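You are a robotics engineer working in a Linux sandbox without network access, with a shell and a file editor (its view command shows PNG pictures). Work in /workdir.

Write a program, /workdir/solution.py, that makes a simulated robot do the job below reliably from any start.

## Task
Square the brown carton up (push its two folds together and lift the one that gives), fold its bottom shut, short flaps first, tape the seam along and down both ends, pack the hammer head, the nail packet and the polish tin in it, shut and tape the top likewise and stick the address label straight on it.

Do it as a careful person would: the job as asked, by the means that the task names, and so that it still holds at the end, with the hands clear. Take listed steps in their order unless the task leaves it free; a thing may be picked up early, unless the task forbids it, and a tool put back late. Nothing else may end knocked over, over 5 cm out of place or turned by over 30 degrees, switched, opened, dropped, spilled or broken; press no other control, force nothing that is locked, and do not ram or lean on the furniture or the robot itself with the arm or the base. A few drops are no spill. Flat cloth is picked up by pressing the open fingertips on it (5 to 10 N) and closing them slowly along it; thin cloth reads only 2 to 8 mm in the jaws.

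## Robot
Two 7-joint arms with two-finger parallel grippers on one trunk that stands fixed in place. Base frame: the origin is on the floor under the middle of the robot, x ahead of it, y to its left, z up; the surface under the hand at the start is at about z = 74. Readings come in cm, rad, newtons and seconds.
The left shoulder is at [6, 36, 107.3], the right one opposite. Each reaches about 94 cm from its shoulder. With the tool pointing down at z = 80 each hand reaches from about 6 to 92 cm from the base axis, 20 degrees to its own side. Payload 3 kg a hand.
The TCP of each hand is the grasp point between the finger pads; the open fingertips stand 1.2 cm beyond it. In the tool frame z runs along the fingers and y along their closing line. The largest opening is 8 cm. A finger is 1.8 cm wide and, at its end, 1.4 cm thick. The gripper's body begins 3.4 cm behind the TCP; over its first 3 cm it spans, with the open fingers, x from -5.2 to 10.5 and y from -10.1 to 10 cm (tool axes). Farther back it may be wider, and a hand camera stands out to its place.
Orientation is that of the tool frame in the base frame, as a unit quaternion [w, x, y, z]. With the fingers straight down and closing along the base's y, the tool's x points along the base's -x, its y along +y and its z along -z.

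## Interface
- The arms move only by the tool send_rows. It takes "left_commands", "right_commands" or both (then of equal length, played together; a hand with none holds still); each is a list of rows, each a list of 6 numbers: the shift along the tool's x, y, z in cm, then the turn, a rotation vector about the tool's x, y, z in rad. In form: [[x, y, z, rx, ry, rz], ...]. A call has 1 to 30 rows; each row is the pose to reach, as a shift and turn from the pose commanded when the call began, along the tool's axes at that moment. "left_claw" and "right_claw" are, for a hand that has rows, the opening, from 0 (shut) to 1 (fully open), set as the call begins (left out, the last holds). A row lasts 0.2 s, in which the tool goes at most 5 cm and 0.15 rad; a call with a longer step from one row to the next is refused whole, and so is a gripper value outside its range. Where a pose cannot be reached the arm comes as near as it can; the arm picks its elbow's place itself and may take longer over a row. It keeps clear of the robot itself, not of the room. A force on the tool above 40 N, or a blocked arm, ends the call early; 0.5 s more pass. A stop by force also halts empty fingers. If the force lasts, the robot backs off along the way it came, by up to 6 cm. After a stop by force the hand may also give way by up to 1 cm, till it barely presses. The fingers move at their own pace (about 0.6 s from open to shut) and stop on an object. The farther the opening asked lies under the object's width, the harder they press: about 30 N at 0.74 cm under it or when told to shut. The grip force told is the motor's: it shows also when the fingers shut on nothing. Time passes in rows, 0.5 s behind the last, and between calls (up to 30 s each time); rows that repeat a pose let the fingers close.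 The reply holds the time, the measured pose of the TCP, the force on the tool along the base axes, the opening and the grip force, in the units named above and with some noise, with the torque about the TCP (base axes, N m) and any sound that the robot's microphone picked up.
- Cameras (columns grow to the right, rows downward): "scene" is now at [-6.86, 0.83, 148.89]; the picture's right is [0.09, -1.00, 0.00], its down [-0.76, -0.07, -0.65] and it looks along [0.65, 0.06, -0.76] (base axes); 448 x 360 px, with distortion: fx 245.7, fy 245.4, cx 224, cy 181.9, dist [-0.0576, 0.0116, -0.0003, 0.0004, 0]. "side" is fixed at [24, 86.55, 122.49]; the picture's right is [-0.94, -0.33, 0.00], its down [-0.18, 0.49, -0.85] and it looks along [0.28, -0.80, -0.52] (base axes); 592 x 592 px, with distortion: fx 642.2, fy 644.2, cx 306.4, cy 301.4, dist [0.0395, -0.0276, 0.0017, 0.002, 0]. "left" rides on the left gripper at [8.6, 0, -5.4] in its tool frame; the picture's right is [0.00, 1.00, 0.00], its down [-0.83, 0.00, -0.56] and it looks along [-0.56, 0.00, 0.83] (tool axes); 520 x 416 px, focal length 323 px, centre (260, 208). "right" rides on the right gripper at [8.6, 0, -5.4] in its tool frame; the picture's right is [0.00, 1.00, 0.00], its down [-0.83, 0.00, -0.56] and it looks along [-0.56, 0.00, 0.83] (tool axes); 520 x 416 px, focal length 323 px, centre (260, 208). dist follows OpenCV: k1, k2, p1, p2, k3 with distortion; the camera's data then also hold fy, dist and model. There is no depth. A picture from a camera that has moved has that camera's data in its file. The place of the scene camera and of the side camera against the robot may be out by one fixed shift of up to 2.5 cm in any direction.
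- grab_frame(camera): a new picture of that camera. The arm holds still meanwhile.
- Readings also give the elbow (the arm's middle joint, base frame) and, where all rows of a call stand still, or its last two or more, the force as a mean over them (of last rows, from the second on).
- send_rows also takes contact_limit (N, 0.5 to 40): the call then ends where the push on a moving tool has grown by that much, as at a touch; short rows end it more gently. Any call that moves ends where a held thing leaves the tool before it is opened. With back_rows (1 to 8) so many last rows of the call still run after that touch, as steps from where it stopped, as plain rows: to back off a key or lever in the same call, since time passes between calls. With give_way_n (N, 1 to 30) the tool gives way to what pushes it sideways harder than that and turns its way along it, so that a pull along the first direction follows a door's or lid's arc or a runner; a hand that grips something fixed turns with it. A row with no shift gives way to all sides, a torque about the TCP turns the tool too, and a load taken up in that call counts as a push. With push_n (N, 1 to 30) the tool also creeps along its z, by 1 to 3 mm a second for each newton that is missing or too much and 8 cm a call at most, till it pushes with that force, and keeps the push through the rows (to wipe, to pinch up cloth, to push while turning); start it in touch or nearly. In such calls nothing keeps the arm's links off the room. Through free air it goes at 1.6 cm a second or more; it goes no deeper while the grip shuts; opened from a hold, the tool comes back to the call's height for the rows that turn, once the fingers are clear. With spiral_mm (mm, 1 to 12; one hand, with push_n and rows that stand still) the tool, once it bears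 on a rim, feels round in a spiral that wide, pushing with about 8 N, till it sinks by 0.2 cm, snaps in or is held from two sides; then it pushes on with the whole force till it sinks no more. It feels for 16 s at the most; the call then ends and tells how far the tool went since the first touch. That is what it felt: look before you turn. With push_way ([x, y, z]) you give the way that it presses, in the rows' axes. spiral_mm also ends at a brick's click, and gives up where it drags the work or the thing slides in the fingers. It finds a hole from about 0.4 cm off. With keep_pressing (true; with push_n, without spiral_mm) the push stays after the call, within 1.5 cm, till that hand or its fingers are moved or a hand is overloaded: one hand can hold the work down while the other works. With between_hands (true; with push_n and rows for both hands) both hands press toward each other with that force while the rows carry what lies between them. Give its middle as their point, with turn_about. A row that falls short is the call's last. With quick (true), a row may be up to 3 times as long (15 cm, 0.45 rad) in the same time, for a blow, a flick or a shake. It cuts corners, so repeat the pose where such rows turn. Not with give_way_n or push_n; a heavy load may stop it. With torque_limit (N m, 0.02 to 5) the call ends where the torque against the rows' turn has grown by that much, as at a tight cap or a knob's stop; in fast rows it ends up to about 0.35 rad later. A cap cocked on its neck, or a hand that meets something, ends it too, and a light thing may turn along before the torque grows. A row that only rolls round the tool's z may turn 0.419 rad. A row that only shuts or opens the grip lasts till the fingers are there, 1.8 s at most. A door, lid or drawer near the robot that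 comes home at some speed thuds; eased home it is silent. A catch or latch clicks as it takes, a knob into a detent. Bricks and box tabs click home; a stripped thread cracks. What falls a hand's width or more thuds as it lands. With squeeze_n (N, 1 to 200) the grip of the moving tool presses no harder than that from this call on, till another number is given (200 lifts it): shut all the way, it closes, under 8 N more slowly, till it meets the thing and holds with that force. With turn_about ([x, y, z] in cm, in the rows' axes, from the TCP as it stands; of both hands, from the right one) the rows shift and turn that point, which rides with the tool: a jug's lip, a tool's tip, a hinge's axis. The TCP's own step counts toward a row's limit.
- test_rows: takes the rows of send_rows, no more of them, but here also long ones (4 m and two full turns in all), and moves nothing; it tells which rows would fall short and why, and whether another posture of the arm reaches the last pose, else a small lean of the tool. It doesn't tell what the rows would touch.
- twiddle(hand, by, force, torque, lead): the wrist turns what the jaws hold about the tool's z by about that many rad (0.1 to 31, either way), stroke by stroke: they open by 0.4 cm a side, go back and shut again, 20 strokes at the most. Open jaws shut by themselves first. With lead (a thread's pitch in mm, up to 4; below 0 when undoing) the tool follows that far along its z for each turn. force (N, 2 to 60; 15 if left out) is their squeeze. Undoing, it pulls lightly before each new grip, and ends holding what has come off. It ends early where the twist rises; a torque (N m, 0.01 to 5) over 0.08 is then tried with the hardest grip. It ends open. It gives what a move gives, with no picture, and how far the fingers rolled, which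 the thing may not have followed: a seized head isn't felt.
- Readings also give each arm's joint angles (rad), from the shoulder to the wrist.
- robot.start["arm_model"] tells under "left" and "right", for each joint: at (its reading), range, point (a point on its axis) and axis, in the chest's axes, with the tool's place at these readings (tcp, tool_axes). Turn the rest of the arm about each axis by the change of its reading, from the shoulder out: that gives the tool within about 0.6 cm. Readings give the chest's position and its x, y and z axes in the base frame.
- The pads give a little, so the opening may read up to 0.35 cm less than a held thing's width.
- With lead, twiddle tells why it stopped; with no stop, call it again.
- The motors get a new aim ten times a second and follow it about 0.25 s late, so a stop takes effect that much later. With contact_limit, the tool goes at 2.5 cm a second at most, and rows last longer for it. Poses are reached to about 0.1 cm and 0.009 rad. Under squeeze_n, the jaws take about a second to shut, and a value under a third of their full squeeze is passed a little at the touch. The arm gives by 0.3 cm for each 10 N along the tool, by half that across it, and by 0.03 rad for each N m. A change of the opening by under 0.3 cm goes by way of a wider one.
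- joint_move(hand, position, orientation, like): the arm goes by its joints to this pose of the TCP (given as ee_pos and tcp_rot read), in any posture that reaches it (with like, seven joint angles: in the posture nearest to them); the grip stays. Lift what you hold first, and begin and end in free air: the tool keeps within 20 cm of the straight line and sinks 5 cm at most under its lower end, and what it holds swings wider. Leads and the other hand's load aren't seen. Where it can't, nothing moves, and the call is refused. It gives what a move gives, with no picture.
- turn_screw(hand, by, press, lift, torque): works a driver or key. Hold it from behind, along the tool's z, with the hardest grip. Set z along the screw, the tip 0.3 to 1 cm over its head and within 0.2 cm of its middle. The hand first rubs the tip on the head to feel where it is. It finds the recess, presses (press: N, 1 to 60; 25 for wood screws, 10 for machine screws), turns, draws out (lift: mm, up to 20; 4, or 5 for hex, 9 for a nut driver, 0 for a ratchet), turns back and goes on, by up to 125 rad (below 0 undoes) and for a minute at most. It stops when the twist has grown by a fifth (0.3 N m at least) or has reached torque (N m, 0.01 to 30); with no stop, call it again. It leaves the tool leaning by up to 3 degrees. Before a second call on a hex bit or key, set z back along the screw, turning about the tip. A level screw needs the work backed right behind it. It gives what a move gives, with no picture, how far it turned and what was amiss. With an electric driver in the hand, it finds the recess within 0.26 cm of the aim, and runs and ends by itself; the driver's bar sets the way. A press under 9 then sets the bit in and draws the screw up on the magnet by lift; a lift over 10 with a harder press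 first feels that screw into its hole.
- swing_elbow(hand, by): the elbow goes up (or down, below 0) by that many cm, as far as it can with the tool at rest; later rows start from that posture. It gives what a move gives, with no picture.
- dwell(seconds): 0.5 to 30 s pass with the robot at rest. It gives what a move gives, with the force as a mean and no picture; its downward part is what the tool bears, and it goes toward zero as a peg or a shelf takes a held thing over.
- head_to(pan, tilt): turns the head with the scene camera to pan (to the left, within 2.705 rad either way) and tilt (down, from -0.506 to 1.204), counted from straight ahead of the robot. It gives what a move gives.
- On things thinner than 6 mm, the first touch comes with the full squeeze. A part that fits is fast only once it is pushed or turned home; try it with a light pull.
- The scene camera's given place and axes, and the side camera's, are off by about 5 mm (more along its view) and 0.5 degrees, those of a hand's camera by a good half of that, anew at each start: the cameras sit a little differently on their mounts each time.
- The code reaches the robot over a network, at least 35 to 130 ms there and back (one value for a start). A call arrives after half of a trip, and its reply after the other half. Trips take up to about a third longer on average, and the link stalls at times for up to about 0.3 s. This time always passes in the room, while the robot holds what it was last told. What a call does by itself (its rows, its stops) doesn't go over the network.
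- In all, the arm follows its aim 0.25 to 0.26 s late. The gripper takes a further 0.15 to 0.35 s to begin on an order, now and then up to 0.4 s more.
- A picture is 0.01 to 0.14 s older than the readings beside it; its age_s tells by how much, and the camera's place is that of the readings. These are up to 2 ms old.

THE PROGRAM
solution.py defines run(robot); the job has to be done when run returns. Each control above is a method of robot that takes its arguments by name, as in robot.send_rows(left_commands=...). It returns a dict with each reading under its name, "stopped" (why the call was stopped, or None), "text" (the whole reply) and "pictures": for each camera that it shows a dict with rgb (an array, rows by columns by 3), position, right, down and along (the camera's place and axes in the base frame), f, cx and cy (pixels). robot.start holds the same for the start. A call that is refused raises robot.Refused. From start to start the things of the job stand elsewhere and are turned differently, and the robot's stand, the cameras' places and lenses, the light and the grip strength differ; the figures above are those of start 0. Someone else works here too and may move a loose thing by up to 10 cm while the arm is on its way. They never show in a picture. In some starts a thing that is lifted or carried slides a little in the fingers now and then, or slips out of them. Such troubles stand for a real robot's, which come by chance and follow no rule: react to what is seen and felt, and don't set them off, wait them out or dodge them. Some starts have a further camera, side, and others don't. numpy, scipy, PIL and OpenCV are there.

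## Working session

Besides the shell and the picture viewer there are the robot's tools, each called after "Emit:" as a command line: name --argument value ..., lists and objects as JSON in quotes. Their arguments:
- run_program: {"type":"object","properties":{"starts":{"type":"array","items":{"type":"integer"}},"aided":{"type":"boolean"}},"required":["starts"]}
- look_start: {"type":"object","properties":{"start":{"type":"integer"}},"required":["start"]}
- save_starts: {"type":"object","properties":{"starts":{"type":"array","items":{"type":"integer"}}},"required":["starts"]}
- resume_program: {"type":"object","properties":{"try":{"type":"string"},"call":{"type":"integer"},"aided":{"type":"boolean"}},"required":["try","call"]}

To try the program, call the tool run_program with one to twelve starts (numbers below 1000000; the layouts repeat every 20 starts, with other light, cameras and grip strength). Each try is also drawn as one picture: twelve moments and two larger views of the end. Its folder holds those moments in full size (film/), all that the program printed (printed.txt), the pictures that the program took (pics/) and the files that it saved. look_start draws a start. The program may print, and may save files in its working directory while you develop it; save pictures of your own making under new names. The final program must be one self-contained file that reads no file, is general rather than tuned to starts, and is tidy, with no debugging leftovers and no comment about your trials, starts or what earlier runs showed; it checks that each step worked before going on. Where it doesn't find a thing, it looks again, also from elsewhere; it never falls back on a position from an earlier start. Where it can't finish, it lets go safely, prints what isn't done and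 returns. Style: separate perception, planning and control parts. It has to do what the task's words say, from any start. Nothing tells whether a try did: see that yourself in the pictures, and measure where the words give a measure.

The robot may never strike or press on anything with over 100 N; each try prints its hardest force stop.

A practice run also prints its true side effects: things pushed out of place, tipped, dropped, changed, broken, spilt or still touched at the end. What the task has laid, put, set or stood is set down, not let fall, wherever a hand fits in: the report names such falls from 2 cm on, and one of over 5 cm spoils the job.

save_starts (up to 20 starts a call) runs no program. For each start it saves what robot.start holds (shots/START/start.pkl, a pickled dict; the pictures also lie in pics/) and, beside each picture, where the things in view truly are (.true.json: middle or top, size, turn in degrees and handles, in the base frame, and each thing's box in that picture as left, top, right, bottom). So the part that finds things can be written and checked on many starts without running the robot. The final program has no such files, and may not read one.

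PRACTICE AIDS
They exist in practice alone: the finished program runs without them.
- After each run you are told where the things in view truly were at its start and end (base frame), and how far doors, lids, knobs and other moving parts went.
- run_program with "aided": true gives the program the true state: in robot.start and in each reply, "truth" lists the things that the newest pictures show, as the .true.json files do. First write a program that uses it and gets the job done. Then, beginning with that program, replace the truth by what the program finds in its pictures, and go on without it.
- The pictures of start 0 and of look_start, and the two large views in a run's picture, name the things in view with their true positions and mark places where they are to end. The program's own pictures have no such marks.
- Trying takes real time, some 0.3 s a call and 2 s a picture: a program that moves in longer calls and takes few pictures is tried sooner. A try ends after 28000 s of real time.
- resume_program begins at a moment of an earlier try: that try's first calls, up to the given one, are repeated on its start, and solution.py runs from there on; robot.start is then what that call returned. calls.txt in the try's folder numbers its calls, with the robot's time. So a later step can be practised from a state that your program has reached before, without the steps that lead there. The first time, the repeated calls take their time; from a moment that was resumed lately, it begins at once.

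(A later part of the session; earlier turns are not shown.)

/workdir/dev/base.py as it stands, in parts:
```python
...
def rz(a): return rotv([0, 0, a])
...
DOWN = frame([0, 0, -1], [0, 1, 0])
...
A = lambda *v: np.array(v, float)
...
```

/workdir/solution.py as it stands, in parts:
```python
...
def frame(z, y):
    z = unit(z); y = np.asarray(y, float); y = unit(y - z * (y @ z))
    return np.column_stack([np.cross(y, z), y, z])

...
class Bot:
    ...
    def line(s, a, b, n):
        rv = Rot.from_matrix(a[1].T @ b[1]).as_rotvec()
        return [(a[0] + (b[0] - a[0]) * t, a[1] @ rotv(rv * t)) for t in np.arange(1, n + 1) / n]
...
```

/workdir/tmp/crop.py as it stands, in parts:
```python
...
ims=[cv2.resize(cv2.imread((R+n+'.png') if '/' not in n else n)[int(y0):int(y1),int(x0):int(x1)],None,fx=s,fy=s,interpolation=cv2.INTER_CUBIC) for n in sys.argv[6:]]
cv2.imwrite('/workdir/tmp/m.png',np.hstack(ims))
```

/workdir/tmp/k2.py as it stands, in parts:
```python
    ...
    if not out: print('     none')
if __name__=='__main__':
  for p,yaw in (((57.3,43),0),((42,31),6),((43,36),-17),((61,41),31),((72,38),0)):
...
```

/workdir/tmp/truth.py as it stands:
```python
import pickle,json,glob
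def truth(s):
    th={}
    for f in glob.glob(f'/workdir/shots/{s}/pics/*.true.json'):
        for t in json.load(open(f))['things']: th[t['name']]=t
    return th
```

```bash
cd /workdir/tmp; cat > k5.py <<'E'
import sys; sys.path.insert(0,'/workdir/dev')
from base import *
from truth import truth
import pickle
def box(x,y,z,st=.5): return np.stack(np.meshgrid(*[np.linspace(a,b,int((b-a)/st)+2) for a,b in (x,y,z)]),-1).reshape(-1,3)
HAND=np.vstack([box((-2.2,2.2),(-10.2,10.2),(-3.5,-3.4)),box((-3,3),(-10.2,10.2),(-6,-5.9)),box((-5.2,-2.8),(-1.7,1.7),(-4.3,-4.2)),box((7.5,11.2),(-2.2,2.2),(-4.8,-4.7))])
def dist(P,c,yaw,half):
    Q=np.abs((P-c)@rz(np.radians(yaw)))-half
    return (np.linalg.norm(np.maximum(Q,0),axis=1)+np.minimum(Q.max(1),0)).min()
for s in range(20):
    t=truth(s); d=A(*t['red tape gun']['centre'])-[57.4,-16.6,76.9]; o='%2d'%s
    obs={}
    if 'label feeder' in t:
        f=t['label feeder']; obs['F']=(A(*f['centre']),f['yaw'],A(6,5.9,3.8))
    if 'address label' in t:
        f=t['address label']; obs['L']=(A(*f['centre']),f['yaw'],A(2.9,4.5,.1))
    obs['G']=(d+[61.1,-15,76.9],0,A(5,5,2.9)); W=d+[52.5,8,0]
    obs['C']=(W+[0,0,82],-25,A(10.4,7.4,8.4)); obs['fl']=(W+[0,0,84],-25,A(10,14.4,1.5)); obs['leaf']=(d+[82,13,80],0,A(5,22,6))
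    for n in ('hammer head','nail packet','polish tin'):
        c=A(*t[n]['centre']); res=[]
        for yaw in ([t[n]['yaw'],t[n]['yaw']+180] if n!='polish tin' else range(0,180,30)):
            R=rz(np.radians(yaw))@DOWN; P=HAND@R.T+[c[0],c[1],t[n]['foot_top_z'][1]-.4]
            k=min(obs,key=lambda k:dist(P,*obs[k])); res.append((round(dist(P,*obs[k]),1),k,(yaw+180)%360-180))
        res.sort(reverse=True); o+=' | %s %s'%(n[0],' '.join('%.1f%s@%d'%r for r in res[:2]))
    print(o)
E
python3 k5.py
```

```text
 0 | h 5.2L@77 5.2L@-103 | n -0.6F@131 -0.6F@-49 | p 9.7G@60 9.7G@30
 1 | h 4.8L@45 4.8L@-135 | n 2.0L@92 2.0L@-88 | p 10.6G@60 10.6G@30
 2 | h 3.8L@115 3.8L@-65 | n -1.7F@74 -1.7F@-106 | p 9.9G@60 9.7G@90
 3 | h -1.5F@76 -1.5F@-104 | n 5.4L@-48 4.9fl@132 | p 18.9G@60 18.8G@30
 4 | h 8.3L@-62 2.3L@118 | n 0.3F@56 0.3F@-124 | p 6.8G@90 6.7G@120
 5 | h -1.5F@20 -2.7leaf@-160 | n 0.9L@-38 -0.4F@142 | p 11.0G@60 10.9G@90
 6 | h 1.1F@-65 0.2L@115 | n -1.6F@105 -1.6F@-75 | p 15.8G@60 15.7G@30
 7 | h 4.0L@4 4.0L@-176 | n 0.7fl@38 0.7fl@-142 | p 11.4G@60 11.4G@30
 8 | h 2.0L@25 0.5F@-155 | n 1.6fl@12 1.6fl@-168 | p 10.1G@90 9.9G@60
 9 | h 9.1L@75 9.1L@-105 | n 0.9L@-31 -0.4F@149 | p 10.0G@60 9.6G@90
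10 | h 2.7fl@11 2.7fl@-169 | n 5.6L@-26 0.2L@154 | p 13.5G@60 13.3G@30
11 | h 3.5L@79 3.5L@-101 | n -0.2F@58 -0.2F@-122 | p 8.8G@90 8.7G@60
12 | h 8.0L@-22 2.0L@158 | n -0.5F@98 -0.5F@-82 | p 9.2G@60 9.1G@90
13 | h 2.0L@92 2.0L@-88 | n 2.3L@25 2.3L@-155 | p 4.5fl@60 2.9fl@30Traceback (most recent call last):
  File "/workdir/tmp/k5.py", line 11, in <module>
    t=truth(s); d=A(*t['red tape gun']['centre'])-[57.4,-16.6,76.9]; o='%2d'%s
                     ~^^^^^^^^^^^^^^^^
KeyError: 'red tape gun'
```

```bash
mkdir -p /workdir/src && cd /workdir
cat > src/a_geometry.py <<'E'
"""Square up, tape, fill, shut and label a carton with two arms.

Lengths are in cm, forces in N, and angles in degrees unless a name says otherwise. A pose is a pair
(position of the TCP, matrix whose columns are the tool's axes). The file has five parts: geometry,
perception, planning, control and the job itself.
"""
import itertools
from dataclasses import dataclass, replace

import cv2
import numpy as np
from scipy import ndimage, optimize
from scipy.spatial.transform import Rotation

# ======================================================================================================
# Geometry
# ======================================================================================================

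EX, EY, EZ = np.eye(3)
SIDE = {'left': 1, 'right': -1}
TIP_REACH = 1.2         # the fingertips stand this far beyond the TCP
TIP_HALF = 0.9          # half a finger's width
FINGER = 1.4            # a finger's thickness
FULL_OPENING = 8.0


def vec(*values):
    return np.array(values, float)


def unit(v):
    return np.asarray(v, float) / np.linalg.norm(v, axis=-1, keepdims=True)


def sin(degrees):
    return np.sin(np.radians(degrees))


def cos(degrees):
    return np.cos(np.radians(degrees))


def wrap(degrees, period=360.0):
    """The equivalent angle nearest to zero."""
    return (degrees + period / 2) % period - period / 2


def rot(axis, degrees):
    return Rotation.from_rotvec(np.radians(degrees) * np.asarray(axis, float)).as_matrix()


def rotation_between(first, second):
    """Rotation vector (rad), in the first orientation's axes, that leads to the second."""
    return Rotation.from_matrix(first.T @ second).as_rotvec()


def tool_axes(z, x):
    z = unit(z)
    x = unit(x - z * (x @ z))
    return np.column_stack([x, np.cross(z, x), z])


def upright(yaw=0.0):
    """Fingers straight down; at yaw 0 they close along y and the camera is on the robot's side."""
    return rot(EZ, yaw) @ tool_axes(-EZ, -EX)


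def lean(toward, degrees, camera_ahead):
    """Fingers tilted from the vertical toward a level direction, closing across that direction."""
    x = toward * cos(degrees) + EZ * sin(degrees)
    return tool_axes(toward * sin(degrees) - EZ * cos(degrees), x if camera_ahead else -x)


def tip_at(point, axes, edge=0.0, reach=TIP_REACH):
    """Pose that puts the fingertips' middle, or their edge at tool x = edge, at a point."""
    return np.asarray(point, float) - axes @ vec(edge, 0, reach), axes


def shifted(pose, by):
    return pose[0] + np.asarray(by, float), pose[1]


@dataclass(frozen=True)
class Frame:
    """A place and a turn about the vertical."""
    origin: np.ndarray
    yaw: float = 0.0

    @property
    def axes(self):
        return rot(EZ, self.yaw)

    def to_base(self, points):
        return self.origin + np.asarray(points, float) @ self.axes.T

    def to_local(self, points):
        return (np.asarray(points, float) - self.origin) @ self.axes

    def pose(self, local):
        return self.to_base(local[0]), self.axes @ local[1]

    def local_pose(self, pose):
        return self.to_local(pose[0]), self.axes.T @ pose[1]

    def moved(self, by=(0, 0, 0), turn=0.0):
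        return Frame(self.to_base(by), self.yaw + turn)

    def toward(self, other, share):
        return Frame(self.origin + (other.origin - self.origin) * share, self.yaw + (other.yaw - self.yaw) * share)

    def gap(self, other):
        return np.linalg.norm((other.origin - self.origin)[:2])


BASE = Frame(np.zeros(3))
E
cat > src/d_control.py <<'E'


# ======================================================================================================
# Control
# ======================================================================================================

class Trouble(Exception):
    """A step did not go as planned."""


class Hands:
    """Moves the two hands along lists of poses and keeps track of what they were last told."""

    ROWS_PER_CALL = 30
    STIFFNESS = 33.0        # N per cm by which a hand gives
    EASY_JOINTS = {'left': (-0.05, -0.45, 0.0, 2.55, 0.0, 1.05, -0.05), 'right': (0.3, -0.45, 0.0, 2.55, 0.0, 1.05, 0.3)}

    def __init__(self, robot):
        self.robot = robot
        self.reading = robot.start
        self.aim = {hand: self.pose(hand) for hand in SIDE}

    def pose(self, hand):
        w, x, y, z = self.reading[hand + '_tcp_rot']
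        return vec(*self.reading[hand + '_ee_pos']), Rotation.from_quat([x, y, z, w]).as_matrix()

    def force(self, hand):
        return vec(*self.reading[hand + '_ft_force'])

    def torque(self, hand):
        return vec(*self.reading[hand + '_ft_torque'])

    def width(self, hand):
        return self.reading[hand + '_grip_width']

    def heard(self, sound):
        return any(sound in line for line in self.reading['text'].splitlines() if line.startswith('heard'))

    def picture(self, hand):
        self.reading = self.robot.grab_frame(camera=hand)
        return self.reading['pictures'][hand]

    def wait(self, seconds):
        self.reading = self.robot.dwell(seconds=seconds)

    def resync(self, hand):
        """Take the aim anew from the readings, allowing for the hand's give under load."""
        position, axes = self.pose(hand)
        force = self.force(hand)
        self.aim[hand] = (position - force / self.STIFFNESS if np.linalg.norm(force) > 2.5 else position), axes

    def move(self, frame=BASE, step=4.0, swing=0.13, hold=1, opening=None, limits=None, **ways):
        """Move hands together through their poses (left=[...], right=[...]), given in a frame.

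        step (cm) and swing (rad) bound a row, hold rows end the move, opening (cm, by hand) is set as it begins and
        limits go to send_rows. Returns whether a contact limit ended the move; any other stop raises Trouble.
        """
        limits = limits or {}
        paths = self._paths({hand: [frame.pose(p) for p in way] for hand, way in ways.items()}, step, swing, hold)
        claws = {hand + '_claw': float(np.clip(cm / FULL_OPENING, 0, 1)) for hand, cm in (opening or {}).items()}
        for first in range(0, len(next(iter(paths.values()))), self.ROWS_PER_CALL):
            part = {hand: path[first:first + self.ROWS_PER_CALL] for hand, path in paths.items()}
            rows = {hand + '_commands': self._rows(hand, poses) for hand, poses in part.items()}
            self.reading = self.robot.send_rows(**rows, **claws, **limits)
            stopped = self.reading['stopped']
            strayed = [hand for hand in part if 'push_n' not in limits and self._strayed(hand, part[hand][-1])]
            for hand in part:
                self.aim[hand] = part[hand][-1]
                if stopped or 'push_n' in limits or hand in strayed:
                    self.resync(hand)
            if stopped and 'contact_limit' in limits and 'as much as was asked' in self.reading['text']:
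                return True
            if stopped or strayed:
                raise Trouble(f'a move was stopped ({stopped})' if stopped else f'the {strayed[0]} hand fell short')
        return False

    def go(self, hand, *poses, opening=None, **options):
        return self.move(opening=None if opening is None else {hand: opening}, **options, **{hand: poses})

    def shift(self, hand, *offsets, **options):
        """Move one hand by offsets from its aim, in base axes."""
        return self.go(hand, *[shifted(self.aim[hand], offset) for offset in offsets], **options)

    def grip(self, hand, opening, rows=4):
        self.go(hand, opening=opening, hold=rows)

    def touch(self, hand, offset, force=3.0, step=0.3):
        """Move by an offset until the hand meets something; returns whether it did."""
        return self.shift(hand, offset, step=step, limits={'contact_limit': force})

    def push(self, hand, force, *poses, keep=False, **options):
        """Go through poses, or stand, while pressing downward with a force."""
        limits = {'push_n': force, 'push_way': (self.aim[hand][1].T @ -EZ).tolist()}
        self.go(hand, *poses, limits={**limits, 'keep_pressing': True} if keep else limits, **options)

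    def unwind(self, hand):
        """Bring an arm that stands in free air, fingers down, back to an easy posture if it has wound itself up."""
        joints, easy = vec(*self.reading[hand + '_joint angles']), self.EASY_JOINTS[hand]
        if np.abs(joints - easy)[[0, 2, 4]].max() > 0.8:
            position, axes = self.aim[hand]
            x, y, z, w = Rotation.from_matrix(axes).as_quat().tolist()
            self.reading = self.robot.joint_move(hand=hand, position=position.tolist(), orientation=[w, x, y, z], like=list(easy))
            self.resync(hand)

    def _paths(self, ways, step, swing, hold):
        paths = {hand: [] for hand in ways}
        last = {hand: self.aim[hand] for hand in ways}
        for k in range(max(len(way) for way in ways.values())):
            goal = {hand: way[k] if k < len(way) else last[hand] for hand, way in ways.items()}
            moves = {hand: (goal[hand][0] - last[hand][0], rotation_between(last[hand][1], goal[hand][1])) for hand in ways}
            count = max(1, int(np.ceil(max(max(np.linalg.norm(d) / step, np.linalg.norm(r) / swing) for d, r in moves.values()))))
            for hand, (d, r) in moves.items():
                paths[hand] += [(last[hand][0] + d * t, last[hand][1] @ Rotation.from_rotvec(r * t).as_matrix())
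                                for t in np.arange(1, count + 1) / count]
            last = goal
        return {hand: path + [last[hand]] * hold for hand, path in paths.items()}

    def _rows(self, hand, poses):
        position, axes = self.aim[hand]
        return [(axes.T @ (p - position)).tolist() + rotation_between(axes, r).tolist() for p, r in poses]

    def _strayed(self, hand, goal):
        position, axes = self.pose(hand)
        load = np.linalg.norm(self.force(hand))
        return (np.linalg.norm(position - goal[0]) > 1.2 + load / self.STIFFNESS
                or np.linalg.norm(rotation_between(axes, goal[1])) > 0.07 + 0.003 * load)
E
cat > src/dev.py <<'E'


# ---------------- dev harness (not part of the final file) ----------------
import pickle, base64, time, traceback
np.set_printoptions(precision=1, suppress=True, linewidth=200)
RANGE = np.array([[-2.9, -1.76, -2.9, 0.07, -2.9, -0.6, -3.6], [2.9, 1.76, 2.9, 3.07, 2.9, 3.1, 2.1]])
class Tap:
    def __init__(s, robot, calls=0):
        s.r = robot; s.start = robot.start; s.Refused = robot.Refused; s.calls = calls; s.stage = '-'; s.f = open('log.txt', 'w'); s.truth = {}; s.shots = []; s.last = robot.start
        s.keep(robot.start); s.seen = set()
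    def keep(s, rep):
        T = rep.get('truth')
        if T is not None:
            T = T['things'] if isinstance(T, dict) else T
            s.now = {t['name']: t for t in T}; s.truth.update(s.now)
        else: s.now = {}
    def log(s, *a): print(*a, file=s.f, flush=True)
    def __getattr__(s, name):
        fn = getattr(s.r, name)
        def call(**k):
            s.calls += 1
            try: rep = fn(**k)
            except Exception as e: s.log(s.calls, s.stage, name, 'REFUSED', e); raise
            if 'left_ee_pos' not in rep: return rep
            s.last = rep
            notes = [l[:170] for l in rep['text'].split('\n') if not l.startswith(('time_s', 'left_', 'right_', 'chest', 'head pan', 'stops so far')) and 'joints allow' not in l]
            if name == 'grab_frame':
                s.keep(rep); p = dict(rep['pictures'][k['camera']]); p['rgb'] = cv2.imencode('.png', p['rgb'])[1]
                pickle.dump(dict(pic=p, truth=s.now, cam=k['camera'], reading={a: b for a, b in rep.items() if a not in ('pictures', 'truth', 'text')}), open('p%04d_%s_%s.pkl' % (s.calls, s.stage, k['camera']), 'wb'))
                s.log(s.calls, s.stage, 'picture', k['camera']); return rep
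            o = ''
            for h in SIDE:
                if name == 'send_rows' and h + '_commands' not in k and np.linalg.norm(rep[h + '_ft_force']) < 2.5: continue
                q = np.array(rep[h + '_joint angles']); m = np.minimum(q - RANGE[0], RANGE[1] - q)
                o += ' %s%s F%s T%s w%.2f%s' % (h[0].upper(), np.array(rep[h + '_ee_pos']), np.array(rep[h + '_ft_force']), np.round(rep[h + '_ft_torque'], 2).tolist(), rep[h + '_grip_width'], ' LIM j%d %.2f' % (m.argmin() + 1, m.min()) if m.min() < 0.2 else '')
            s.log(s.calls, s.stage, name[:5], ''.join(x[0] for x in ('push_n', 'contact_limit') if x in k), o, rep['stopped'] or '', notes or '')
            return rep
        return call
    def angles(s):
        return ' '.join(sorted('%s=%.0f' % (''.join(w[0] for w in n.split()[2:]), t['now']) for n, t in s.now.items() if 'now' in t))
E
cat > dev/f1.py <<'E'
CAMERA_AT = vec(8.6, 0, -5.4); CAMERA_TILT = 34.2
def viewpoint(eye, heading, tilt):
    axes = rot(EZ, heading) @ rot(EY, CAMERA_TILT - tilt) @ upright()
    return np.asarray(eye, float) - axes @ CAMERA_AT, axes
def run(robot):
    tap = Tap(robot); H = Hands(tap); tap.stage = 'survey'
    pickle.dump({h: robot.start['pictures'][h] for h in SIDE}, open('start.pkl', 'wb'))
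    for x, w, z, head, tilt in ((46, 22, 120, 0, 8), (44, 30, 116, 55, 36), (66, 28, 119, 105, 25)):
        H.move(hold=2, **{h: [viewpoint((x, 6 + s * w, z), -s * head, tilt)] for h, s in SIDE.items()})
        for h in SIDE: H.picture(h)
    H.move(left=[(vec(44, 34, 106), upright())], right=[(vec(44, -22, 106), upright())])
    tap.stage = 'slide'
    def flat():
        t = tap.truth['brown carton back wall']; a = t['axis']; yaw = np.degrees(np.arctan2(-a[1], -a[0]))
        return Frame(vec(*t['centre'][:2], 74) + rot(EZ, yaw) @ vec(0, 7, 0), yaw)
    f = flat(); g = tap.truth['red tape gun']['centre']; goal = Frame(vec(g[0] - 57.4 + 50, g[1] + 16.6 + 11, 74), 0)
    print(f, goal); R = upright(f.yaw / 2 - f.yaw)
    H.go('left', f.pose(tip_at((0, 0, 12), R)), f.pose(tip_at((0, 0, 1.8), R)))
    H.push('left', 8, hold=5)
    z = H.aim['left'][0][2] - 74
    H.push('left', 8, *[f.toward(goal, t).pose((vec(0, 0, z), R)) for t in (0.5, 1)], step=0.8, swing=0.06, hold=2)
    H.shift('left', (0, 0, 5)); H.go('left', viewpoint((goal.origin[0], goal.origin[1], 112), 0, 3), hold=2); H.picture('left'); print(flat())
    tap.stage = 'drag'
    t = tap.truth['hammer head']; R = upright(wrap(t['yaw'] + 90, 180)); c = vec(*t['centre'])
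    H.go('left', viewpoint(c + (-6, 0, 24), 0, 14), hold=2); H.picture('left'); print(tap.truth['hammer head'])
    H.go('left', tip_at(c + (0, 0, 14), R), tip_at(c + (0, 0, 2), R), opening=0); H.push('left', 8, hold=5)
    H.push('left', 8, shifted(H.aim['left'], (-5, 4, 0)), step=0.8, hold=2)
    H.shift('left', (0, 0, 12)); H.go('left', viewpoint(c + (-6, 0, 24), 0, 14), hold=2, opening=8); H.picture('left'); print(tap.truth['hammer head'])
E
cat src/a_geometry.py src/d_control.py src/dev.py dev/f1.py > solution.py; python3 -c "import solution"
```

```text
(no output)
```

Emit:
run_program --starts '[8,15,10]' --aided true

```text
start 8: the program ran to its end; ended at 43 s after 24 calls; force stops 0; side effects: none; picture: runs/040_start8/film.png
truly, at the start (base frame, cm): hammer head middle [52.2, 46.8, 75.5], turned -155.0 degrees; brown carton inside top [65.3, 13.6, 81.3], turned -178.0 degrees; nail packet middle [47.7, 34.7, 75.4], turned 12.0 degrees; polish tin middle [62.5, -35.2, 75.6], turned -135.0 degrees; address label middle [64.7, 42.7, 81.5], turned -59.0 degrees; brown carton back bottom flap middle [51.2, 17.2, 75.1], turned to 0.0 degrees (shut 90.0, open 0.0); brown carton right bottom flap middle [48.2, 16.7, 74.4], turned to -0.0 degrees (shut 90.0, open 0.0); brown carton back wall middle [51.5, 9.1, 75.1], turned to 178.0 degrees (shut 90.0, open 0.0); brown carton right wall middle [48.4, 8.9, 74.4], turned to 2.0 degrees (shut 90.0, open 0.0); brown carton front bottom flap middle [65.1, 17.7, 74.2], turned to 0.0 degrees (shut 90.0, open 0.0); brown carton back top flap middle [51.8, 0.9, 75.1], turned to 0.0 degrees (shut 90.0, open 0.0); label feeder middle [67.9, 44.7, 77.7], turned -59.0 degrees; red tape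 gun middle [62.4, -16.6, 76.9], turned 10.0 degrees; brown carton left bottom flap middle [68.2, 17.5, 74.8], turned to 0.0 degrees (shut 90.0, open 0.0); brown carton front top flap middle [65.8, 1.5, 74.2], turned to 0.0 degrees (shut 90.0, open 0.0); brown carton left top flap middle [68.8, 2.0, 74.8], turned to 0.0 degrees (shut 90.0, open 0.0)
truly, at the end (base frame, cm): brown carton middle [57.5, 17.4, 74.2], turned -113.0 degrees; hammer head middle [47.4, 50.7, 75.5], turned -155.0 degrees; brown carton inside top [53.9, 18.9, 81.3], turned -113.0 degrees; nail packet middle [47.7, 34.7, 75.4], turned 12.0 degrees; polish tin middle [62.5, -35.2, 75.6], turned -135.0 degrees; address label middle [64.7, 42.7, 81.5], turned -59.0 degrees; label feeder middle [67.9, 44.7, 77.7], turned -59.0 degrees; brown carton left bottom flap middle [51.5, 23.2, 74.8], turned to 0.0 degrees (shut 90.0, open 0.0); brown carton front bottom flap middle [50.0, 20.5, 74.2], turned to 0.1 degrees (shut 90.0, open 0.0); brown carton left wall middle [58.7, 20.2, 74.8], turned to 2.0 degrees (shut 90.0, open 0.0); red tape gun middle [62.4, -16.6, 76.9], turned 10.0 degrees; brown carton left top flap middle [65.8, 17.2, 74.8], turned to 0.0 degrees (shut 90.0, open 0.0); brown carton front top flap middle [65.1, 14.3, 74.2], turned to 0.1 degrees (shut 90.0, open 0.0); brown carton right wall middle [51.0, 1.7, 74.4], turned to 2.0 degrees (shut 90.0, open 0.0); brown carton right top flap middle [58.2, -1.3, 74.4], turned to 0.0 degrees (shut 90.0, open 0.0); brown carton right bottom flap middle [43.9, 4.7, 74.4], turned to -0.0 degrees (shut 90.0, open 0.0)
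truly, parts that move: brown carton back bottom flap turns from 90 (shut) to 0 (open) degrees: 0 at the start, 0 to 0 on the way, 0 at the end; brown carton right bottom flap turns from 90 (shut) to 0 (open) degrees: -0 at the start, -0 to -0 on the way, -0 at the end; brown carton back wall turns from 90 (shut) to 0 (open) degrees: 178 at the start, 178 to 178 on the way, 178 at the end; brown carton right wall turns from 90 (shut) to 0 (open) degrees: 2 at the start, 2 to 2 on the way, 2 at the end; brown carton front bottom flap turns from 90 (shut) to 0 (open) degrees: 0 at the start, 0 to 0.1 on the way, 0.1 at the end; brown carton back top flap turns from 90 (shut) to 0 (open) degrees: 0 at the start, 0 to 0 on the way, 0 at the end; brown carton left bottom flap turns from 90 (shut) to 0 (open) degrees: 0 at the start, 0 to 0 on the way, 0 at the end; brown carton front top flap turns from 90 (shut) to 0 (open) degrees: 0 at the start, 0 to 0.1 on the way, 0.1 at the end
Frame(origin=array([58.5,  9.4, 74. ]), yaw=np.float64(-87.70938995736148)) Frame(origin=array([55., 11., 74.]), yaw=0)
Frame(origin=array([58.5,  9.4, 74. ]), yaw=np.float64(-87.70938995736148))
{'name': 'hammer head', 'centre': [52.2, 46.8, 75.5], 'size': [9.5, 3.0, 3.0], 'yaw': -155.0, 'tilt': 0, 'foot_top_z': [74.0, 77.0]}
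{'name': 'hammer head', 'centre': [52.2, 46.8, 75.5], 'size': [9.5, 3.0, 3.0], 'yaw': -155.0, 'tilt': 0, 'foot_top_z': [74.0, 77.0]}

start 15: the program crashed; ended at 34 s after 22 calls; force stops 0; side effects: none; picture: runs/040_start15/film.png
truly, at the start (base frame, cm): brown carton middle [52.2, 3.4, 74.2], turned -144.0 degrees; hammer head middle [34.8, 25.1, 75.5], turned -94.0 degrees; brown carton inside top [49.9, 6.6, 81.3], turned -144.0 degrees; nail packet middle [37.5, 38.0, 75.4], turned -172.0 degrees; polish tin middle [49.3, -43.0, 75.6], turned -146.0 degrees; address label middle [47.7, 37.0, 81.5], turned -107.0 degrees; label feeder middle [51.3, 35.8, 77.7], turned -107.0 degrees; red tape gun middle [47.4, -26.6, 76.9], turned 10.0 degrees; brown carton back top flap middle [45.6, -11.4, 75.1], turned to 0.0 degrees (shut 90.0, open 0.0); brown carton front top flap middle [56.9, -3.2, 74.2], turned to 0.0 degrees (shut 90.0, open 0.0); brown carton left top flap middle [59.2, -1.1, 74.8], turned to 0.0 degrees (shut 90.0, open 0.0); leaflet middle [77.4, 2.3, 87.3], turned -91.0 degrees; brown carton back wall middle [40.8, -4.8, 75.1], turned to 178.0 degrees (shut 90.0, open 0.0); brown carton left wall middle [54.6, 5.1, 74.8], turned to 2.0 degrees (shut 90.0, open 0.0); brown carton left bottom flap middle [50.1, 11.4, 74.8], turned to 0.0 degrees (shut 90.0, open 0.0); brown carton back bottom flap middle [36.1, 1.8, 75.1], turned to 0.0 degrees (shut 90.0, open 0.0)
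truly, at the end (base frame, cm): brown carton middle [41.4, 7.5, 74.2], turned -101.0 degrees; hammer head middle [29.8, 28.9, 75.5], turned -97.0 degrees; brown carton inside top [37.5, 8.3, 81.3], turned -101.0 degrees; nail packet middle [37.5, 38.0, 75.4], turned -172.0 degrees; polish tin middle [49.3, -43.0, 75.6], turned -146.0 degrees; address label middle [47.7, 37.0, 81.5], turned -107.0 degrees; brown carton left bottom flap middle [34.4, 12.0, 74.8], turned to 0.0 degrees (shut 90.0, open 0.0); brown carton front bottom flap middle [33.4, 9.1, 74.2], turned to 0.1 degrees (shut 90.0, open 0.0); brown carton left wall middle [42.0, 10.5, 74.8], turned to 2.0 degrees (shut 90.0, open 0.0); label feeder middle [51.3, 35.8, 77.7], turned -107.0 degrees; brown carton left top flap middle [49.6, 9.0, 74.8], turned to 0.0 degrees (shut 90.0, open 0.0); red tape gun middle [47.4, -26.6, 76.9], turned 10.0 degrees; brown carton front top flap middle [49.4, 5.9, 74.2], turned to 0.1 degrees (shut 90.0, open 0.0); brown carton right top flap middle [45.7, -10.7, 74.4], turned to 0.0 degrees (shut 90.0, open 0.0); brown carton back bottom flap middle [30.7, -4.6, 75.1], turned to 0.0 degrees (shut 90.0, open 0.0); brown carton back top flap middle [46.6, -7.8, 75.1], turned to 0.0 degrees (shut 90.0, open 0.0)
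truly, parts that move: brown carton back top flap turns from 90 (shut) to 0 (open) degrees: 0 at the start, 0 to 0 on the way, 0 at the end; brown carton front top flap turns from 90 (shut) to 0 (open) degrees: 0 at the start, 0 to 0.1 on the way, 0.1 at the end; brown carton left top flap turns from 90 (shut) to 0 (open) degrees: 0 at the start, 0 to 0 on the way, 0 at the end; brown carton back wall turns from 90 (shut) to 0 (open) degrees: 178 at the start, 178 to 178 on the way, 178 at the end; brown carton left wall turns from 90 (shut) to 0 (open) degrees: 2 at the start, 2 to 2 on the way, 2 at the end; brown carton left bottom flap turns from 90 (shut) to 0 (open) degrees: 0 at the start, 0 to 0 on the way, 0 at the end; brown carton back bottom flap turns from 90 (shut) to 0 (open) degrees: 0 at the start, 0 to 0 on the way, 0 at the end; brown carton front bottom flap turns from 90 (shut) to 0 (open) degrees: 0 at the start, 0 to 0.1 on the way, 0.1 at the end
Frame(origin=array([46.5, -0.7, 74. ]), yaw=np.float64(-53.930590100419)) Frame(origin=array([40.,  1., 74.]), yaw=0)
Frame(origin=array([46.5, -0.7, 74. ]), yaw=np.float64(-53.930590100419))
{'name': 'hammer head', 'centre': [34.8, 25.1, 75.5], 'size': [9.5, 3.0, 3.0], 'yaw': -94.0, 'tilt': 0, 'foot_top_z': [74.0, 77.0]}
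Traceback (most recent call last):
  File "solution.py", line 309, in run
    H.shift('left', (0, 0, 12)); H.go('left', viewpoint(c + (-6, 0, 24), 0, 14), hold=2, opening=8); H.picture('left'); print(tap.truth['hammer head'])
    ~~~~~~~^^^^^^^^^^^^^^^^^^^^
  File "solution.py", line 197, in shift
    return self.go(hand, *[shifted(self.aim[hand], offset) for offset in offsets], **options)
           ~~~~~~~^^^^^^^^^^^^^^^^^^^^^^^^^^^^^^^^^^^^^^^^^^^^^^^^^^^^^^^^^^^^^^^^^^^^^^^^^^^
  File "solution.py", line 193, in go
    return self.move(opening=None if opening is None else {hand: opening}, **options, **{hand: poses})
           ~~~~~~~~~^^^^^^^^^^^^^^^^^^^^^^^^^^^^^^^^^^^^^^^^^^^^^^^^^^^^^^^^^^^^^^^^^^^^^^^^^^^^^^^^^^
  File "solution.py", line 189, in move
    raise Trouble(f'a move was stopped ({stopped})' if stopped else f'the {strayed[0]} hand fell short')
<run_path>.Trouble: the left hand fell short

start 10: the program crashed; ended at 23 s after 15 calls; force stops 0; side effects: none; picture: runs/040_start10/film.png
truly, at the start (base frame, cm): brown carton middle [61.7, 11.2, 74.2], turned -67.0 degrees; hammer head middle [55.9, 28.2, 75.5], turned -169.0 degrees; brown carton inside top [58.0, 9.7, 81.3], turned -67.0 degrees; nail packet middle [64.5, 40.1, 75.4], turned 154.0 degrees; polish tin middle [60.2, -40.2, 75.6], turned -24.0 degrees; address label middle [80.0, 39.0, 81.5], turned -86.0 degrees; red tape gun middle [72.4, -21.6, 76.9], turned 10.0 degrees; brown carton right bottom flap middle [61.1, -7.5, 74.4], turned to -0.0 degrees (shut 90.0, open 0.0); brown carton right wall middle [68.3, -4.5, 74.4], turned to 2.0 degrees (shut 90.0, open 0.0); brown carton back bottom flap middle [59.6, -4.8, 75.1], turned to 0.0 degrees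 (shut 90.0, open 0.0); brown carton back wall middle [67.1, -1.7, 75.1], turned to 178.0 degrees (shut 90.0, open 0.0); brown carton right top flap middle [75.4, -1.5, 74.4], turned to -0.0 degrees (shut 90.0, open 0.0); brown carton back top flap middle [74.6, 1.4, 75.1], turned to 0.0 degrees (shut 90.0, open 0.0); brown carton left bottom flap middle [53.4, 11.0, 74.8], turned to 0.0 degrees (shut 90.0, open 0.0); brown carton front bottom flap middle [54.2, 8.1, 74.2], turned to 0.0 degrees (shut 90.0, open 0.0); brown carton left wall middle [60.5, 14.0, 74.8], turned to 2.0 degrees (shut 90.0, open 0.0)
truly, at the end (base frame, cm): brown carton middle [63.3, 12.7, 74.2], turned -80.0 degrees; hammer head middle [55.9, 28.2, 75.5], turned -169.0 degrees; brown carton inside top [59.4, 11.9, 81.3], turned -80.0 degrees; nail packet middle [64.5, 40.1, 75.4], turned 154.0 degrees; polish tin middle [60.2, -40.2, 75.6], turned -24.0 degrees; address label middle [80.0, 39.0, 81.5], turned -86.0 degrees; brown carton back top flap middle [73.9, 0.4, 75.1], turned to 0.0 degrees (shut 90.0, open 0.0); brown carton back wall middle [65.9, -1.1, 75.1], turned to 178.0 degrees (shut 90.0, open 0.0); brown carton front top flap middle [71.3, 14.1, 74.2], turned to 0.1 degrees (shut 90.0, open 0.0); brown carton right top flap middle [74.0, -2.7, 74.4], turned to -0.0 degrees (shut 90.0, open 0.0); brown carton right wall middle [66.4, -4.1, 74.4], turned to 2.0 degrees (shut 90.0, open 0.0); brown carton left top flap middle [70.4, 17.0, 74.8], turned to 0.0 degrees (shut 90.0, open 0.0); brown carton left wall middle [62.8, 15.6, 74.8], turned to 2.0 degrees (shut 90.0, open 0.0); brown carton back bottom flap middle [57.9, -2.6, 75.1], turned to 0.0 degrees (shut 90.0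, open 0.0); brown carton front bottom flap middle [55.3, 11.2, 74.2], turned to 0.0 degrees (shut 90.0, open 0.0); brown carton right bottom flap middle [58.8, -5.5, 74.4], turned to -0.0 degrees (shut 90.0, open 0.0)
truly, parts that move: brown carton right bottom flap turns from 90 (shut) to 0 (open) degrees: -0 at the start, -0 to -0 on the way, -0 at the end; brown carton right wall turns from 90 (shut) to 0 (open) degrees: 2 at the start, 2 to 2 on the way, 2 at the end; brown carton back bottom flap turns from 90 (shut) to 0 (open) degrees: 0 at the start, 0 to 0 on the way, 0 at the end; brown carton back wall turns from 90 (shut) to 0 (open) degrees: 178 at the start, 178 to 178 on the way, 178 at the end; brown carton right top flap turns from 90 (shut) to 0 (open) degrees: -0 at the start, -0 to -0 on the way, -0 at the end; brown carton back top flap turns from 90 (shut) to 0 (open) degrees: 0 at the start, 0 to 0 on the way, 0 at the end; brown carton left bottom flap turns from 90 (shut) to 0 (open) degrees: 0 at the start, 0 to 0 on the way, 0 at the end; brown carton front bottom flap turns from 90 (shut) to 0 (open) degrees: 0 at the start, 0 to 0 on the way, 0 at the end
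Frame(origin=array([64.4,  4.8, 74. ]), yaw=np.float64(22.442753365294347)) Frame(origin=array([65.,  6., 74.]), yaw=0)
Traceback (most recent call last):
  File "solution.py", line 303, in run
    H.shift('left', (0, 0, 5)); H.go('left', viewpoint((goal.origin[0], goal.origin[1], 112), 0, 3), hold=2); H.picture('left'); print(flat())
                                ~~~~^^^^^^^^^^^^^^^^^^^^^^^^^^^^^^^^^^^^^^^^^^^^^^^^^^^^^^^^^^^^^^^^^^^^^^^^
  File "solution.py", line 193, in go
    return self.move(opening=None if opening is None else {hand: opening}, **options, **{hand: poses})
           ~~~~~~~~~^^^^^^^^^^^^^^^^^^^^^^^^^^^^^^^^^^^^^^^^^^^^^^^^^^^^^^^^^^^^^^^^^^^^^^^^^^^^^^^^^^
  File "solution.py", line 189, in move
    raise Trouble(f'a move was stopped ({stopped})' if stopped else f'the {strayed[0]} hand fell short')
<run_path>.Trouble: the left hand fell short
```

```bash
cd /workdir; tail -8 runs/040_start15/log.txt | cut -c1-330; tail -5 runs/040_start10/log.txt | cut -c1-330; sed -n 11,16p runs/040_start8/log.txt | cut -c1-200
cat > tmp/pk.py <<'E'
import pickle,glob,cv2,numpy as np,sys
def load(f):
    d=pickle.load(open(f,'rb')); d['pic']['rgb']=cv2.imdecode(d['pic']['rgb'],1); return d
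def mont(ims,cols,sc=1,names=None,out='/workdir/tmp/m.png'):
    h=max(i.shape[0] for i in ims); w=max(i.shape[1] for i in ims); T=[]
    for k,i in enumerate(ims):
        t=np.zeros((h,w,3),np.uint8); t[:i.shape[0],:i.shape[1]]=i[...,::-1] if i.ndim==3 else i[...,None]
        t=cv2.resize(t,None,fx=sc,fy=sc,interpolation=cv2.INTER_CUBIC if sc>1 else cv2.INTER_AREA)
        if names: cv2.putText(t,names[k],(3,14),0,0.45,(0,255,255),1)
        T.append(t)
    while len(T)%cols: T.append(T[0]*0)
    cv2.imwrite(out,np.vstack([np.hstack(T[i:i+cols]) for i in range(0,len(T),cols)]))
if __name__=='__main__':
    fs=[f for a in sys.argv[3:] for f in sorted(glob.glob(a))]
    mont([load(f)['pic']['rgb'] for f in fs],int(sys.argv[1]),float(sys.argv[2]),[f.split('/')[-2][4:]+' '+f.split('/')[-1][1:-4] for f in fs])
E
python3 tmp/pk.py 6 0.62 'runs/040_start8/p000*' 'runs/040_start15/p000*' 'runs/040_start10/p000*'
```

```text
13 slide send_ p  L[40.1  1.  76.4] F[2.6 0.5 8.1] T[0.09, 0.08, 0.01] w7.93  
14 slide send_   L[40.  1. 81.] F[ 0.4 -0.3  0.1] T[-0.03, 0.02, -0.01] w8.00  
15 slide send_   L[ 44.5   1.  103. ] F[0.  0.9 0.6] T[-0.02, 0.01, -0.01] w8.00  
17 drag send_   L[35.  25.3 91.5] F[-0.1  0.6  0.7] T[0.01, -0.02, 0.02] w8.00  
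19 drag send_   L[34.6 25.1 78.8] F[-0.7 -0.1  0. ] T[-0.02, -0.01, 0.0] w0.00 LIM j4 0.10  
20 drag send_ p  L[34.6 25.2 78.2] F[-1.9  1.2  9.1] T[-0.04, -0.02, 0.01] w0.00 LIM j4 0.10  
21 drag send_ p  L[29.7 29.  78.2] F[ 2.3 -2.9  8.6] T[-0.04, -0.05, 0.04] w0.00 LIM j4 0.02  
22 drag send_   L[29.6 29.1 78.5] F[-0.9 -0.6 -0.2] T[0.05, -0.02, 0.0] w0.00 LIM j4 0.04  ['left hand out of reach, approached as far as the arm can: row 1 (row 1: joint 4 at its end (1 is at the shoulder); short by 3.5 cm and 0.0 rad)']
11 slide send_   L[64.3  4.8 77. ] F[ 0.3 -0.7  0.5] T[-0.01, 0.01, 0.01] w7.99  
12 slide send_ p  L[64.4  4.8 76.4] F[0.  2.9 7.7] T[-0.02, 0.02, 0.0] w7.99  
13 slide send_ p  L[65.1  5.9 76.4] F[ 0.2 -1.3  9.6] T[-0.23, 0.02, 0.11] w7.99  
14 slide send_   L[65.   6.1 81.1] F[ 0.   0.5 -0.2] T[0.0, 0.0, -0.01] w7.99  
15 slide send_   L[68.8  5.9 99.5] F[-0.3  0.5 -1.1] T[0.01, 0.04, -0.02] w7.99  ['left hand out of reach, approached as far as the arm can: row 6 (row 6: the arm is stretched; short by 3.0 cm and 0.087 rad)']
19 drag send_   L[51.8 46.9 78.5] F[ 0.8 -0.3 -0.3] T[-0.01, 0.0, 0.0] w0.00  
20 drag send_ p  L[51.8 46.9 78.2] F[-4.  -0.7  7.3] T[0.02, 0.02, 0.01] w0.00  
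21 drag send_ p  L[47.  50.8 78.2] F[ 2.4 -0.5  5.9] T[0.0, 0.02, -0.04] w0.00  
22 drag send_   L[46.7 50.9 90. ] F[ 1.2  0.  -0.8] T[0.0, 0.0, 0.0] w0.00  
23 drag send_   L[52.4 46.9 91.3] F[ 0.6 -1.  -0.3] T[-0.02, 0.01, -0.05] w7.99  Traceback (most recent call last):
  File "/workdir/tmp/pk.py", line 15, in <module>
    mont([load(f)['pic']['rgb'] for f in fs],int(sys.argv[1]),float(sys.argv[2]),[f.split('/')[-2][4:]+' '+f.split('/')[-1][1:-4] for f in fs])
    ~~~~^^^^^^^^^^^^^^^^^^^^^^^^^^^^^^^^^^^^^^^^^^^^^^^^^^^^^^^^^^^^^^^^^^^^^^^^^^^^^^^^^^^^^^^^^^^^^^^^^^^^^^^^^^^^^^^^^^^^^^^^^^^^^^^^^^^^^^^
  File "/workdir/tmp/pk.py", line 5, in mont
    h=max(i.shape[0] for i in ims); w=max(i.shape[1] for i in ims); T=[]
ValueError: max() iterable argument is empty
```

View /workdir/tmp/m.png

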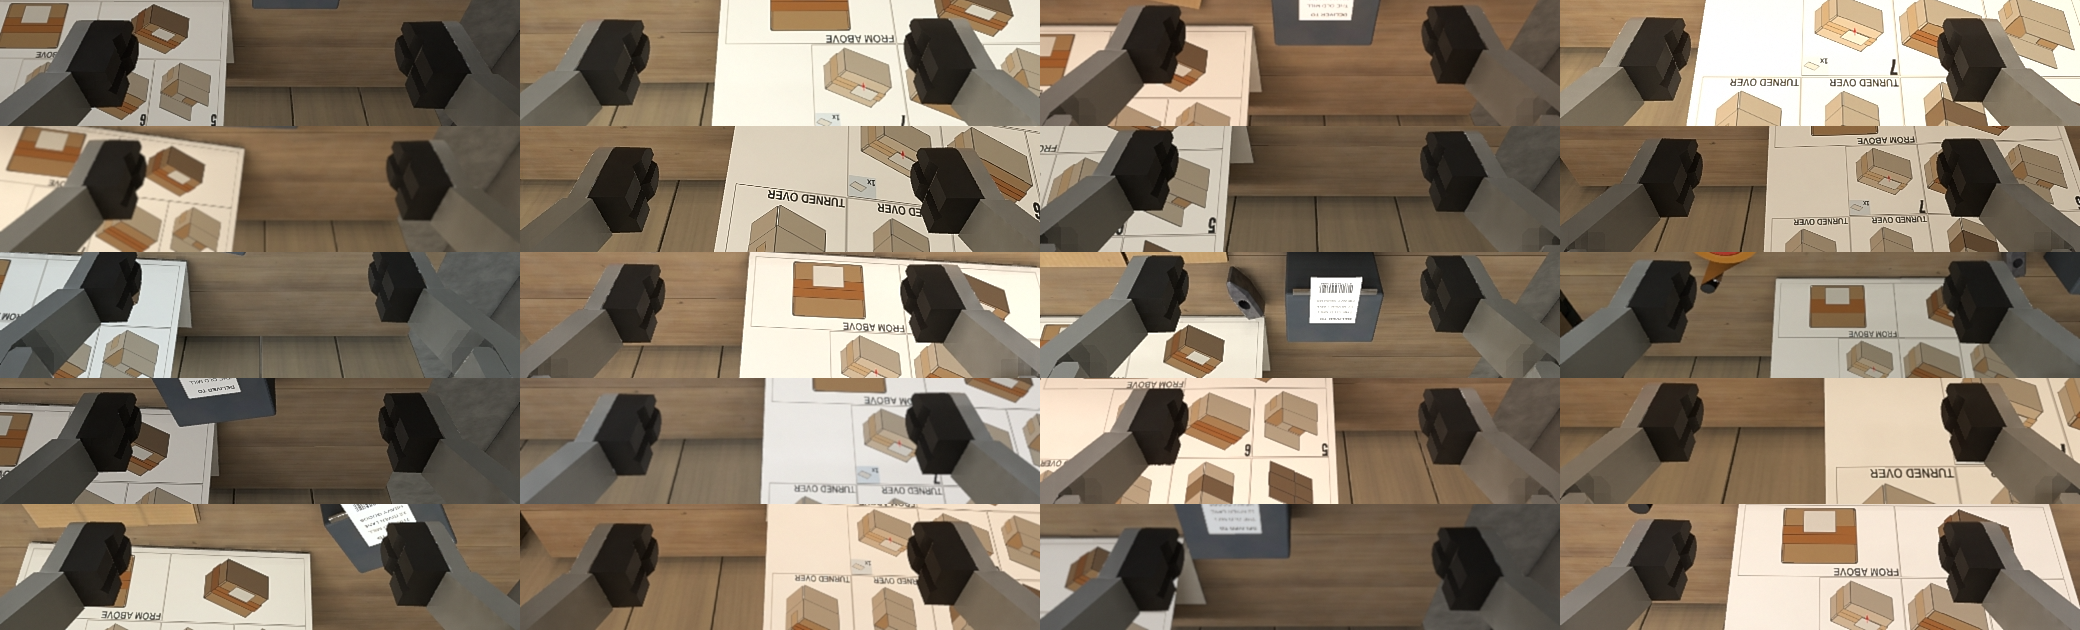

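```bash
cd /workdir; ls -la runs/040_start8 runs/040_start8/pics | head -60; head -8 runs/040_start8/log.txt | cut -c1-250; df -h /workdir | tail -1
```

```text
runs/040_start8:
total 2432
drwxr-xr-x  4 agent agent    4096 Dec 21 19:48 .
drwxr-xr-x 43 agent agent    4096 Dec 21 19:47 ..
-rw-r--r--  1 agent agent     471 Jan  1  1970 calls.txt
drwxr-xr-x  2 agent agent    4096 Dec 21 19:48 film
-rw-r--r--  1 agent agent 1141229 Jan  1  1970 film.png
-rw-r--r--  1 agent agent    1477 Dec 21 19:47 log.txt
drwxr-xr-x  2 agent agent    4096 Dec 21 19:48 pics
-rw-r--r--  1 agent agent     462 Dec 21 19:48 printed.txt
-rw-r--r--  1 agent agent   14742 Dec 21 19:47 solution.py
-rw-r--r--  1 agent agent 1298819 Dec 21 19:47 start.pkl

runs/040_start8/pics:
total 3588
drwxr-xr-x 2 agent agent   4096 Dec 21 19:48 .
drwxr-xr-x 4 agent agent   4096 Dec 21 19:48 ..
-rw-r--r-- 1 agent agent    193 Jan  1  1970 000_left.json
-rw-r--r-- 1 agent agent 257716 Jan  1  1970 000_left.png
-rw-r--r-- 1 agent agent    192 Jan  1  1970 000_right.json
-rw-r--r-- 1 agent agent 261156 Jan  1  1970 000_right.png
-rw-r--r-- 1 agent agent    273 Jan  1  1970 000_scene.json
-rw-r--r-- 1 agent agent 225811 Jan  1  1970 000_scene.png
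-rw-r--r-- 1 agent agent    272 Jan  1  1970 000_side.json
-rw-r--r-- 1 agent agent 458228 Jan  1  1970 000_side.png
-rw-r--r-- 1 agent agent    195 Jan  1  1970 002_left.json
-rw-r--r-- 1 agent agent 254358 Jan  1  1970 002_left.png
-rw-r--r-- 1 agent agent    193 Jan  1  1970 003_right.json
-rw-r--r-- 1 agent agent 247292 Jan  1  1970 003_right.png
-rw-r--r-- 1 agent agent    197 Jan  1  1970 006_left.json
-rw-r--r-- 1 agent agent 296746 Jan  1  1970 006_left.png
-rw-r--r-- 1 agent agent    197 Jan  1  1970 007_right.json
-rw-r--r-- 1 agent agent 291597 Jan  1  1970 007_right.png
-rw-r--r-- 1 agent agent    200 Jan  1  1970 009_left.json
-rw-r--r-- 1 agent agent 274394 Jan  1  1970 009_left.png
-rw-r--r-- 1 agent agent    201 Jan  1  1970 010_right.json
-rw-r--r-- 1 agent agent 263723 Jan  1  1970 010_right.png
-rw-r--r-- 1 agent agent    191 Jan  1  1970 019_left.json
-rw-r--r-- 1 agent agent 256544 Jan  1  1970 019_left.png
-rw-r--r-- 1 agent agent    190 Jan  1  1970 022_left.json
-rw-r--r-- 1 agent agent 250781 Jan  1  1970 022_left.png
-rw-r--r-- 1 agent agent    192 Jan  1  1970 030_left.json
-rw-r--r-- 1 agent agent 249304 Jan  1  1970 030_left.png
1 survey send_   L[ 51.4  28.  111.3] F[ 0.1 -0.6  1.4] T[0.0, -0.02, -0.01] w7.99 R[ 51.3 -16.  111.4] F[-0.2 -0.3 -0.2] T[0.03, 0.02, 0.02] w8.02  
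4 survey send_   L[ 49.   28.8 110.9] F[0.3 1.2 0.2] T[0.02, 0.0, -0.02] w7.99 R[ 49.  -16.9 110.9] F[-0.3 -1.  -0.7] T[0.02, 0.0, -0.02] w8.02  
7 survey send_   L[ 64.   26.6 112.2] F[-0.6  0.4 -0.2] T[0.01, 0.01, -0.01] w7.99 R[ 64.1 -14.6 112.2] F[-0.3  0.   0.5] T[-0.01, 0.04, 0.01] w8.02  
10 survey send_   L[ 44.  34. 106.] F[-0.7  0.4 -1.2] T[0.01, 0.02, -0.02] w7.99 R[ 44. -22. 106.] F[0.5 0.2 0.5] T[-0.01, 0.0, 0.0] w8.02  
11 slide send_   L[58.4  9.3 77. ] F[-0.2 -0.1  0.2] T[0.0, -0.02, 0.0] w7.99  
12 slide send_ p  L[58.4  9.2 76.4] F[-3.6  2.7  9.2] T[0.02, 0.1, -0.04] w7.99  
13 slide send_ p  L[55.  11.1 76.4] F[0.3 0.9 8.6] T[0.08, 0.12, -0.17] w7.99  
14 slide send_   L[54.8 11.1 81.1] F[-0.4  0.4  0.4] T[0.01, 0.02, 0.04] w7.99  
/dev/vda        252G  1.9G   80G   3% /
```

```bash
cd /workdir
cat > tmp/pk.py <<'E'
import pickle,glob,cv2,numpy as np,sys,json,os
def load(f):
    d=json.load(open(f[:-4]+'.json')); d={k:np.array(v) if isinstance(v,list) else v for k,v in d.items()}; d['rgb']=cv2.imread(f)[...,::-1].copy(); d['name']=f; d['cam']=f[:-4].split('_')[-1]; return d
def pics(run):
    """hand-camera pictures of a run in order; with stage/truth when the harness saved them"""
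    r=glob.glob('/workdir/runs/%s*'%run)[0]
    P=[load(f) for f in sorted(glob.glob(r+'/pics/*.png'),key=lambda f:(int(f.split('/')[-1].split('_')[0]),f)) if 'left' in f or 'right' in f]
    if os.path.exists(r+'/shots.pkl'):
        M=pickle.load(open(r+'/shots.pkl','rb'))
        for p,m in zip(P[::-1],M[::-1]): p.update(m)
    return P
def mont(ims,cols,sc=1,names=None,out='/workdir/tmp/m.png'):
    h=max(i.shape[0] for i in ims); w=max(i.shape[1] for i in ims); T=[]
    for k,i in enumerate(ims):
        t=np.zeros((h,w,3),np.uint8); t[:i.shape[0],:i.shape[1]]=i[...,::-1] if i.ndim==3 else i[...,None]
        t=cv2.resize(t,None,fx=sc,fy=sc,interpolation=cv2.INTER_CUBIC if sc>1 else cv2.INTER_AREA)
        if names: cv2.putText(t,names[k],(3,14),0,0.45,(0,255,255),1)
        T.append(t)
    while len(T)%cols: T.append(T[0]*0)
    cv2.imwrite(out,np.vstack([np.hstack(T[i:i+cols]) for i in range(0,len(T),cols)]))
def show(P,cols,sc): mont([p['rgb'] for p in P],cols,sc,['%s %s %s'%(p['name'].split('/')[-3][:3],p.get('call',p['name'].split('/')[-1][:-4]),p.get('stage','')) for p in P])
E
cd tmp; python3 -c "
from pk import *
show(pics('040_start8')[2:8]+pics('040_start15')[2:8]+pics('040_start10')[2:8],6,.64)"
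```

```text
(no output)
```

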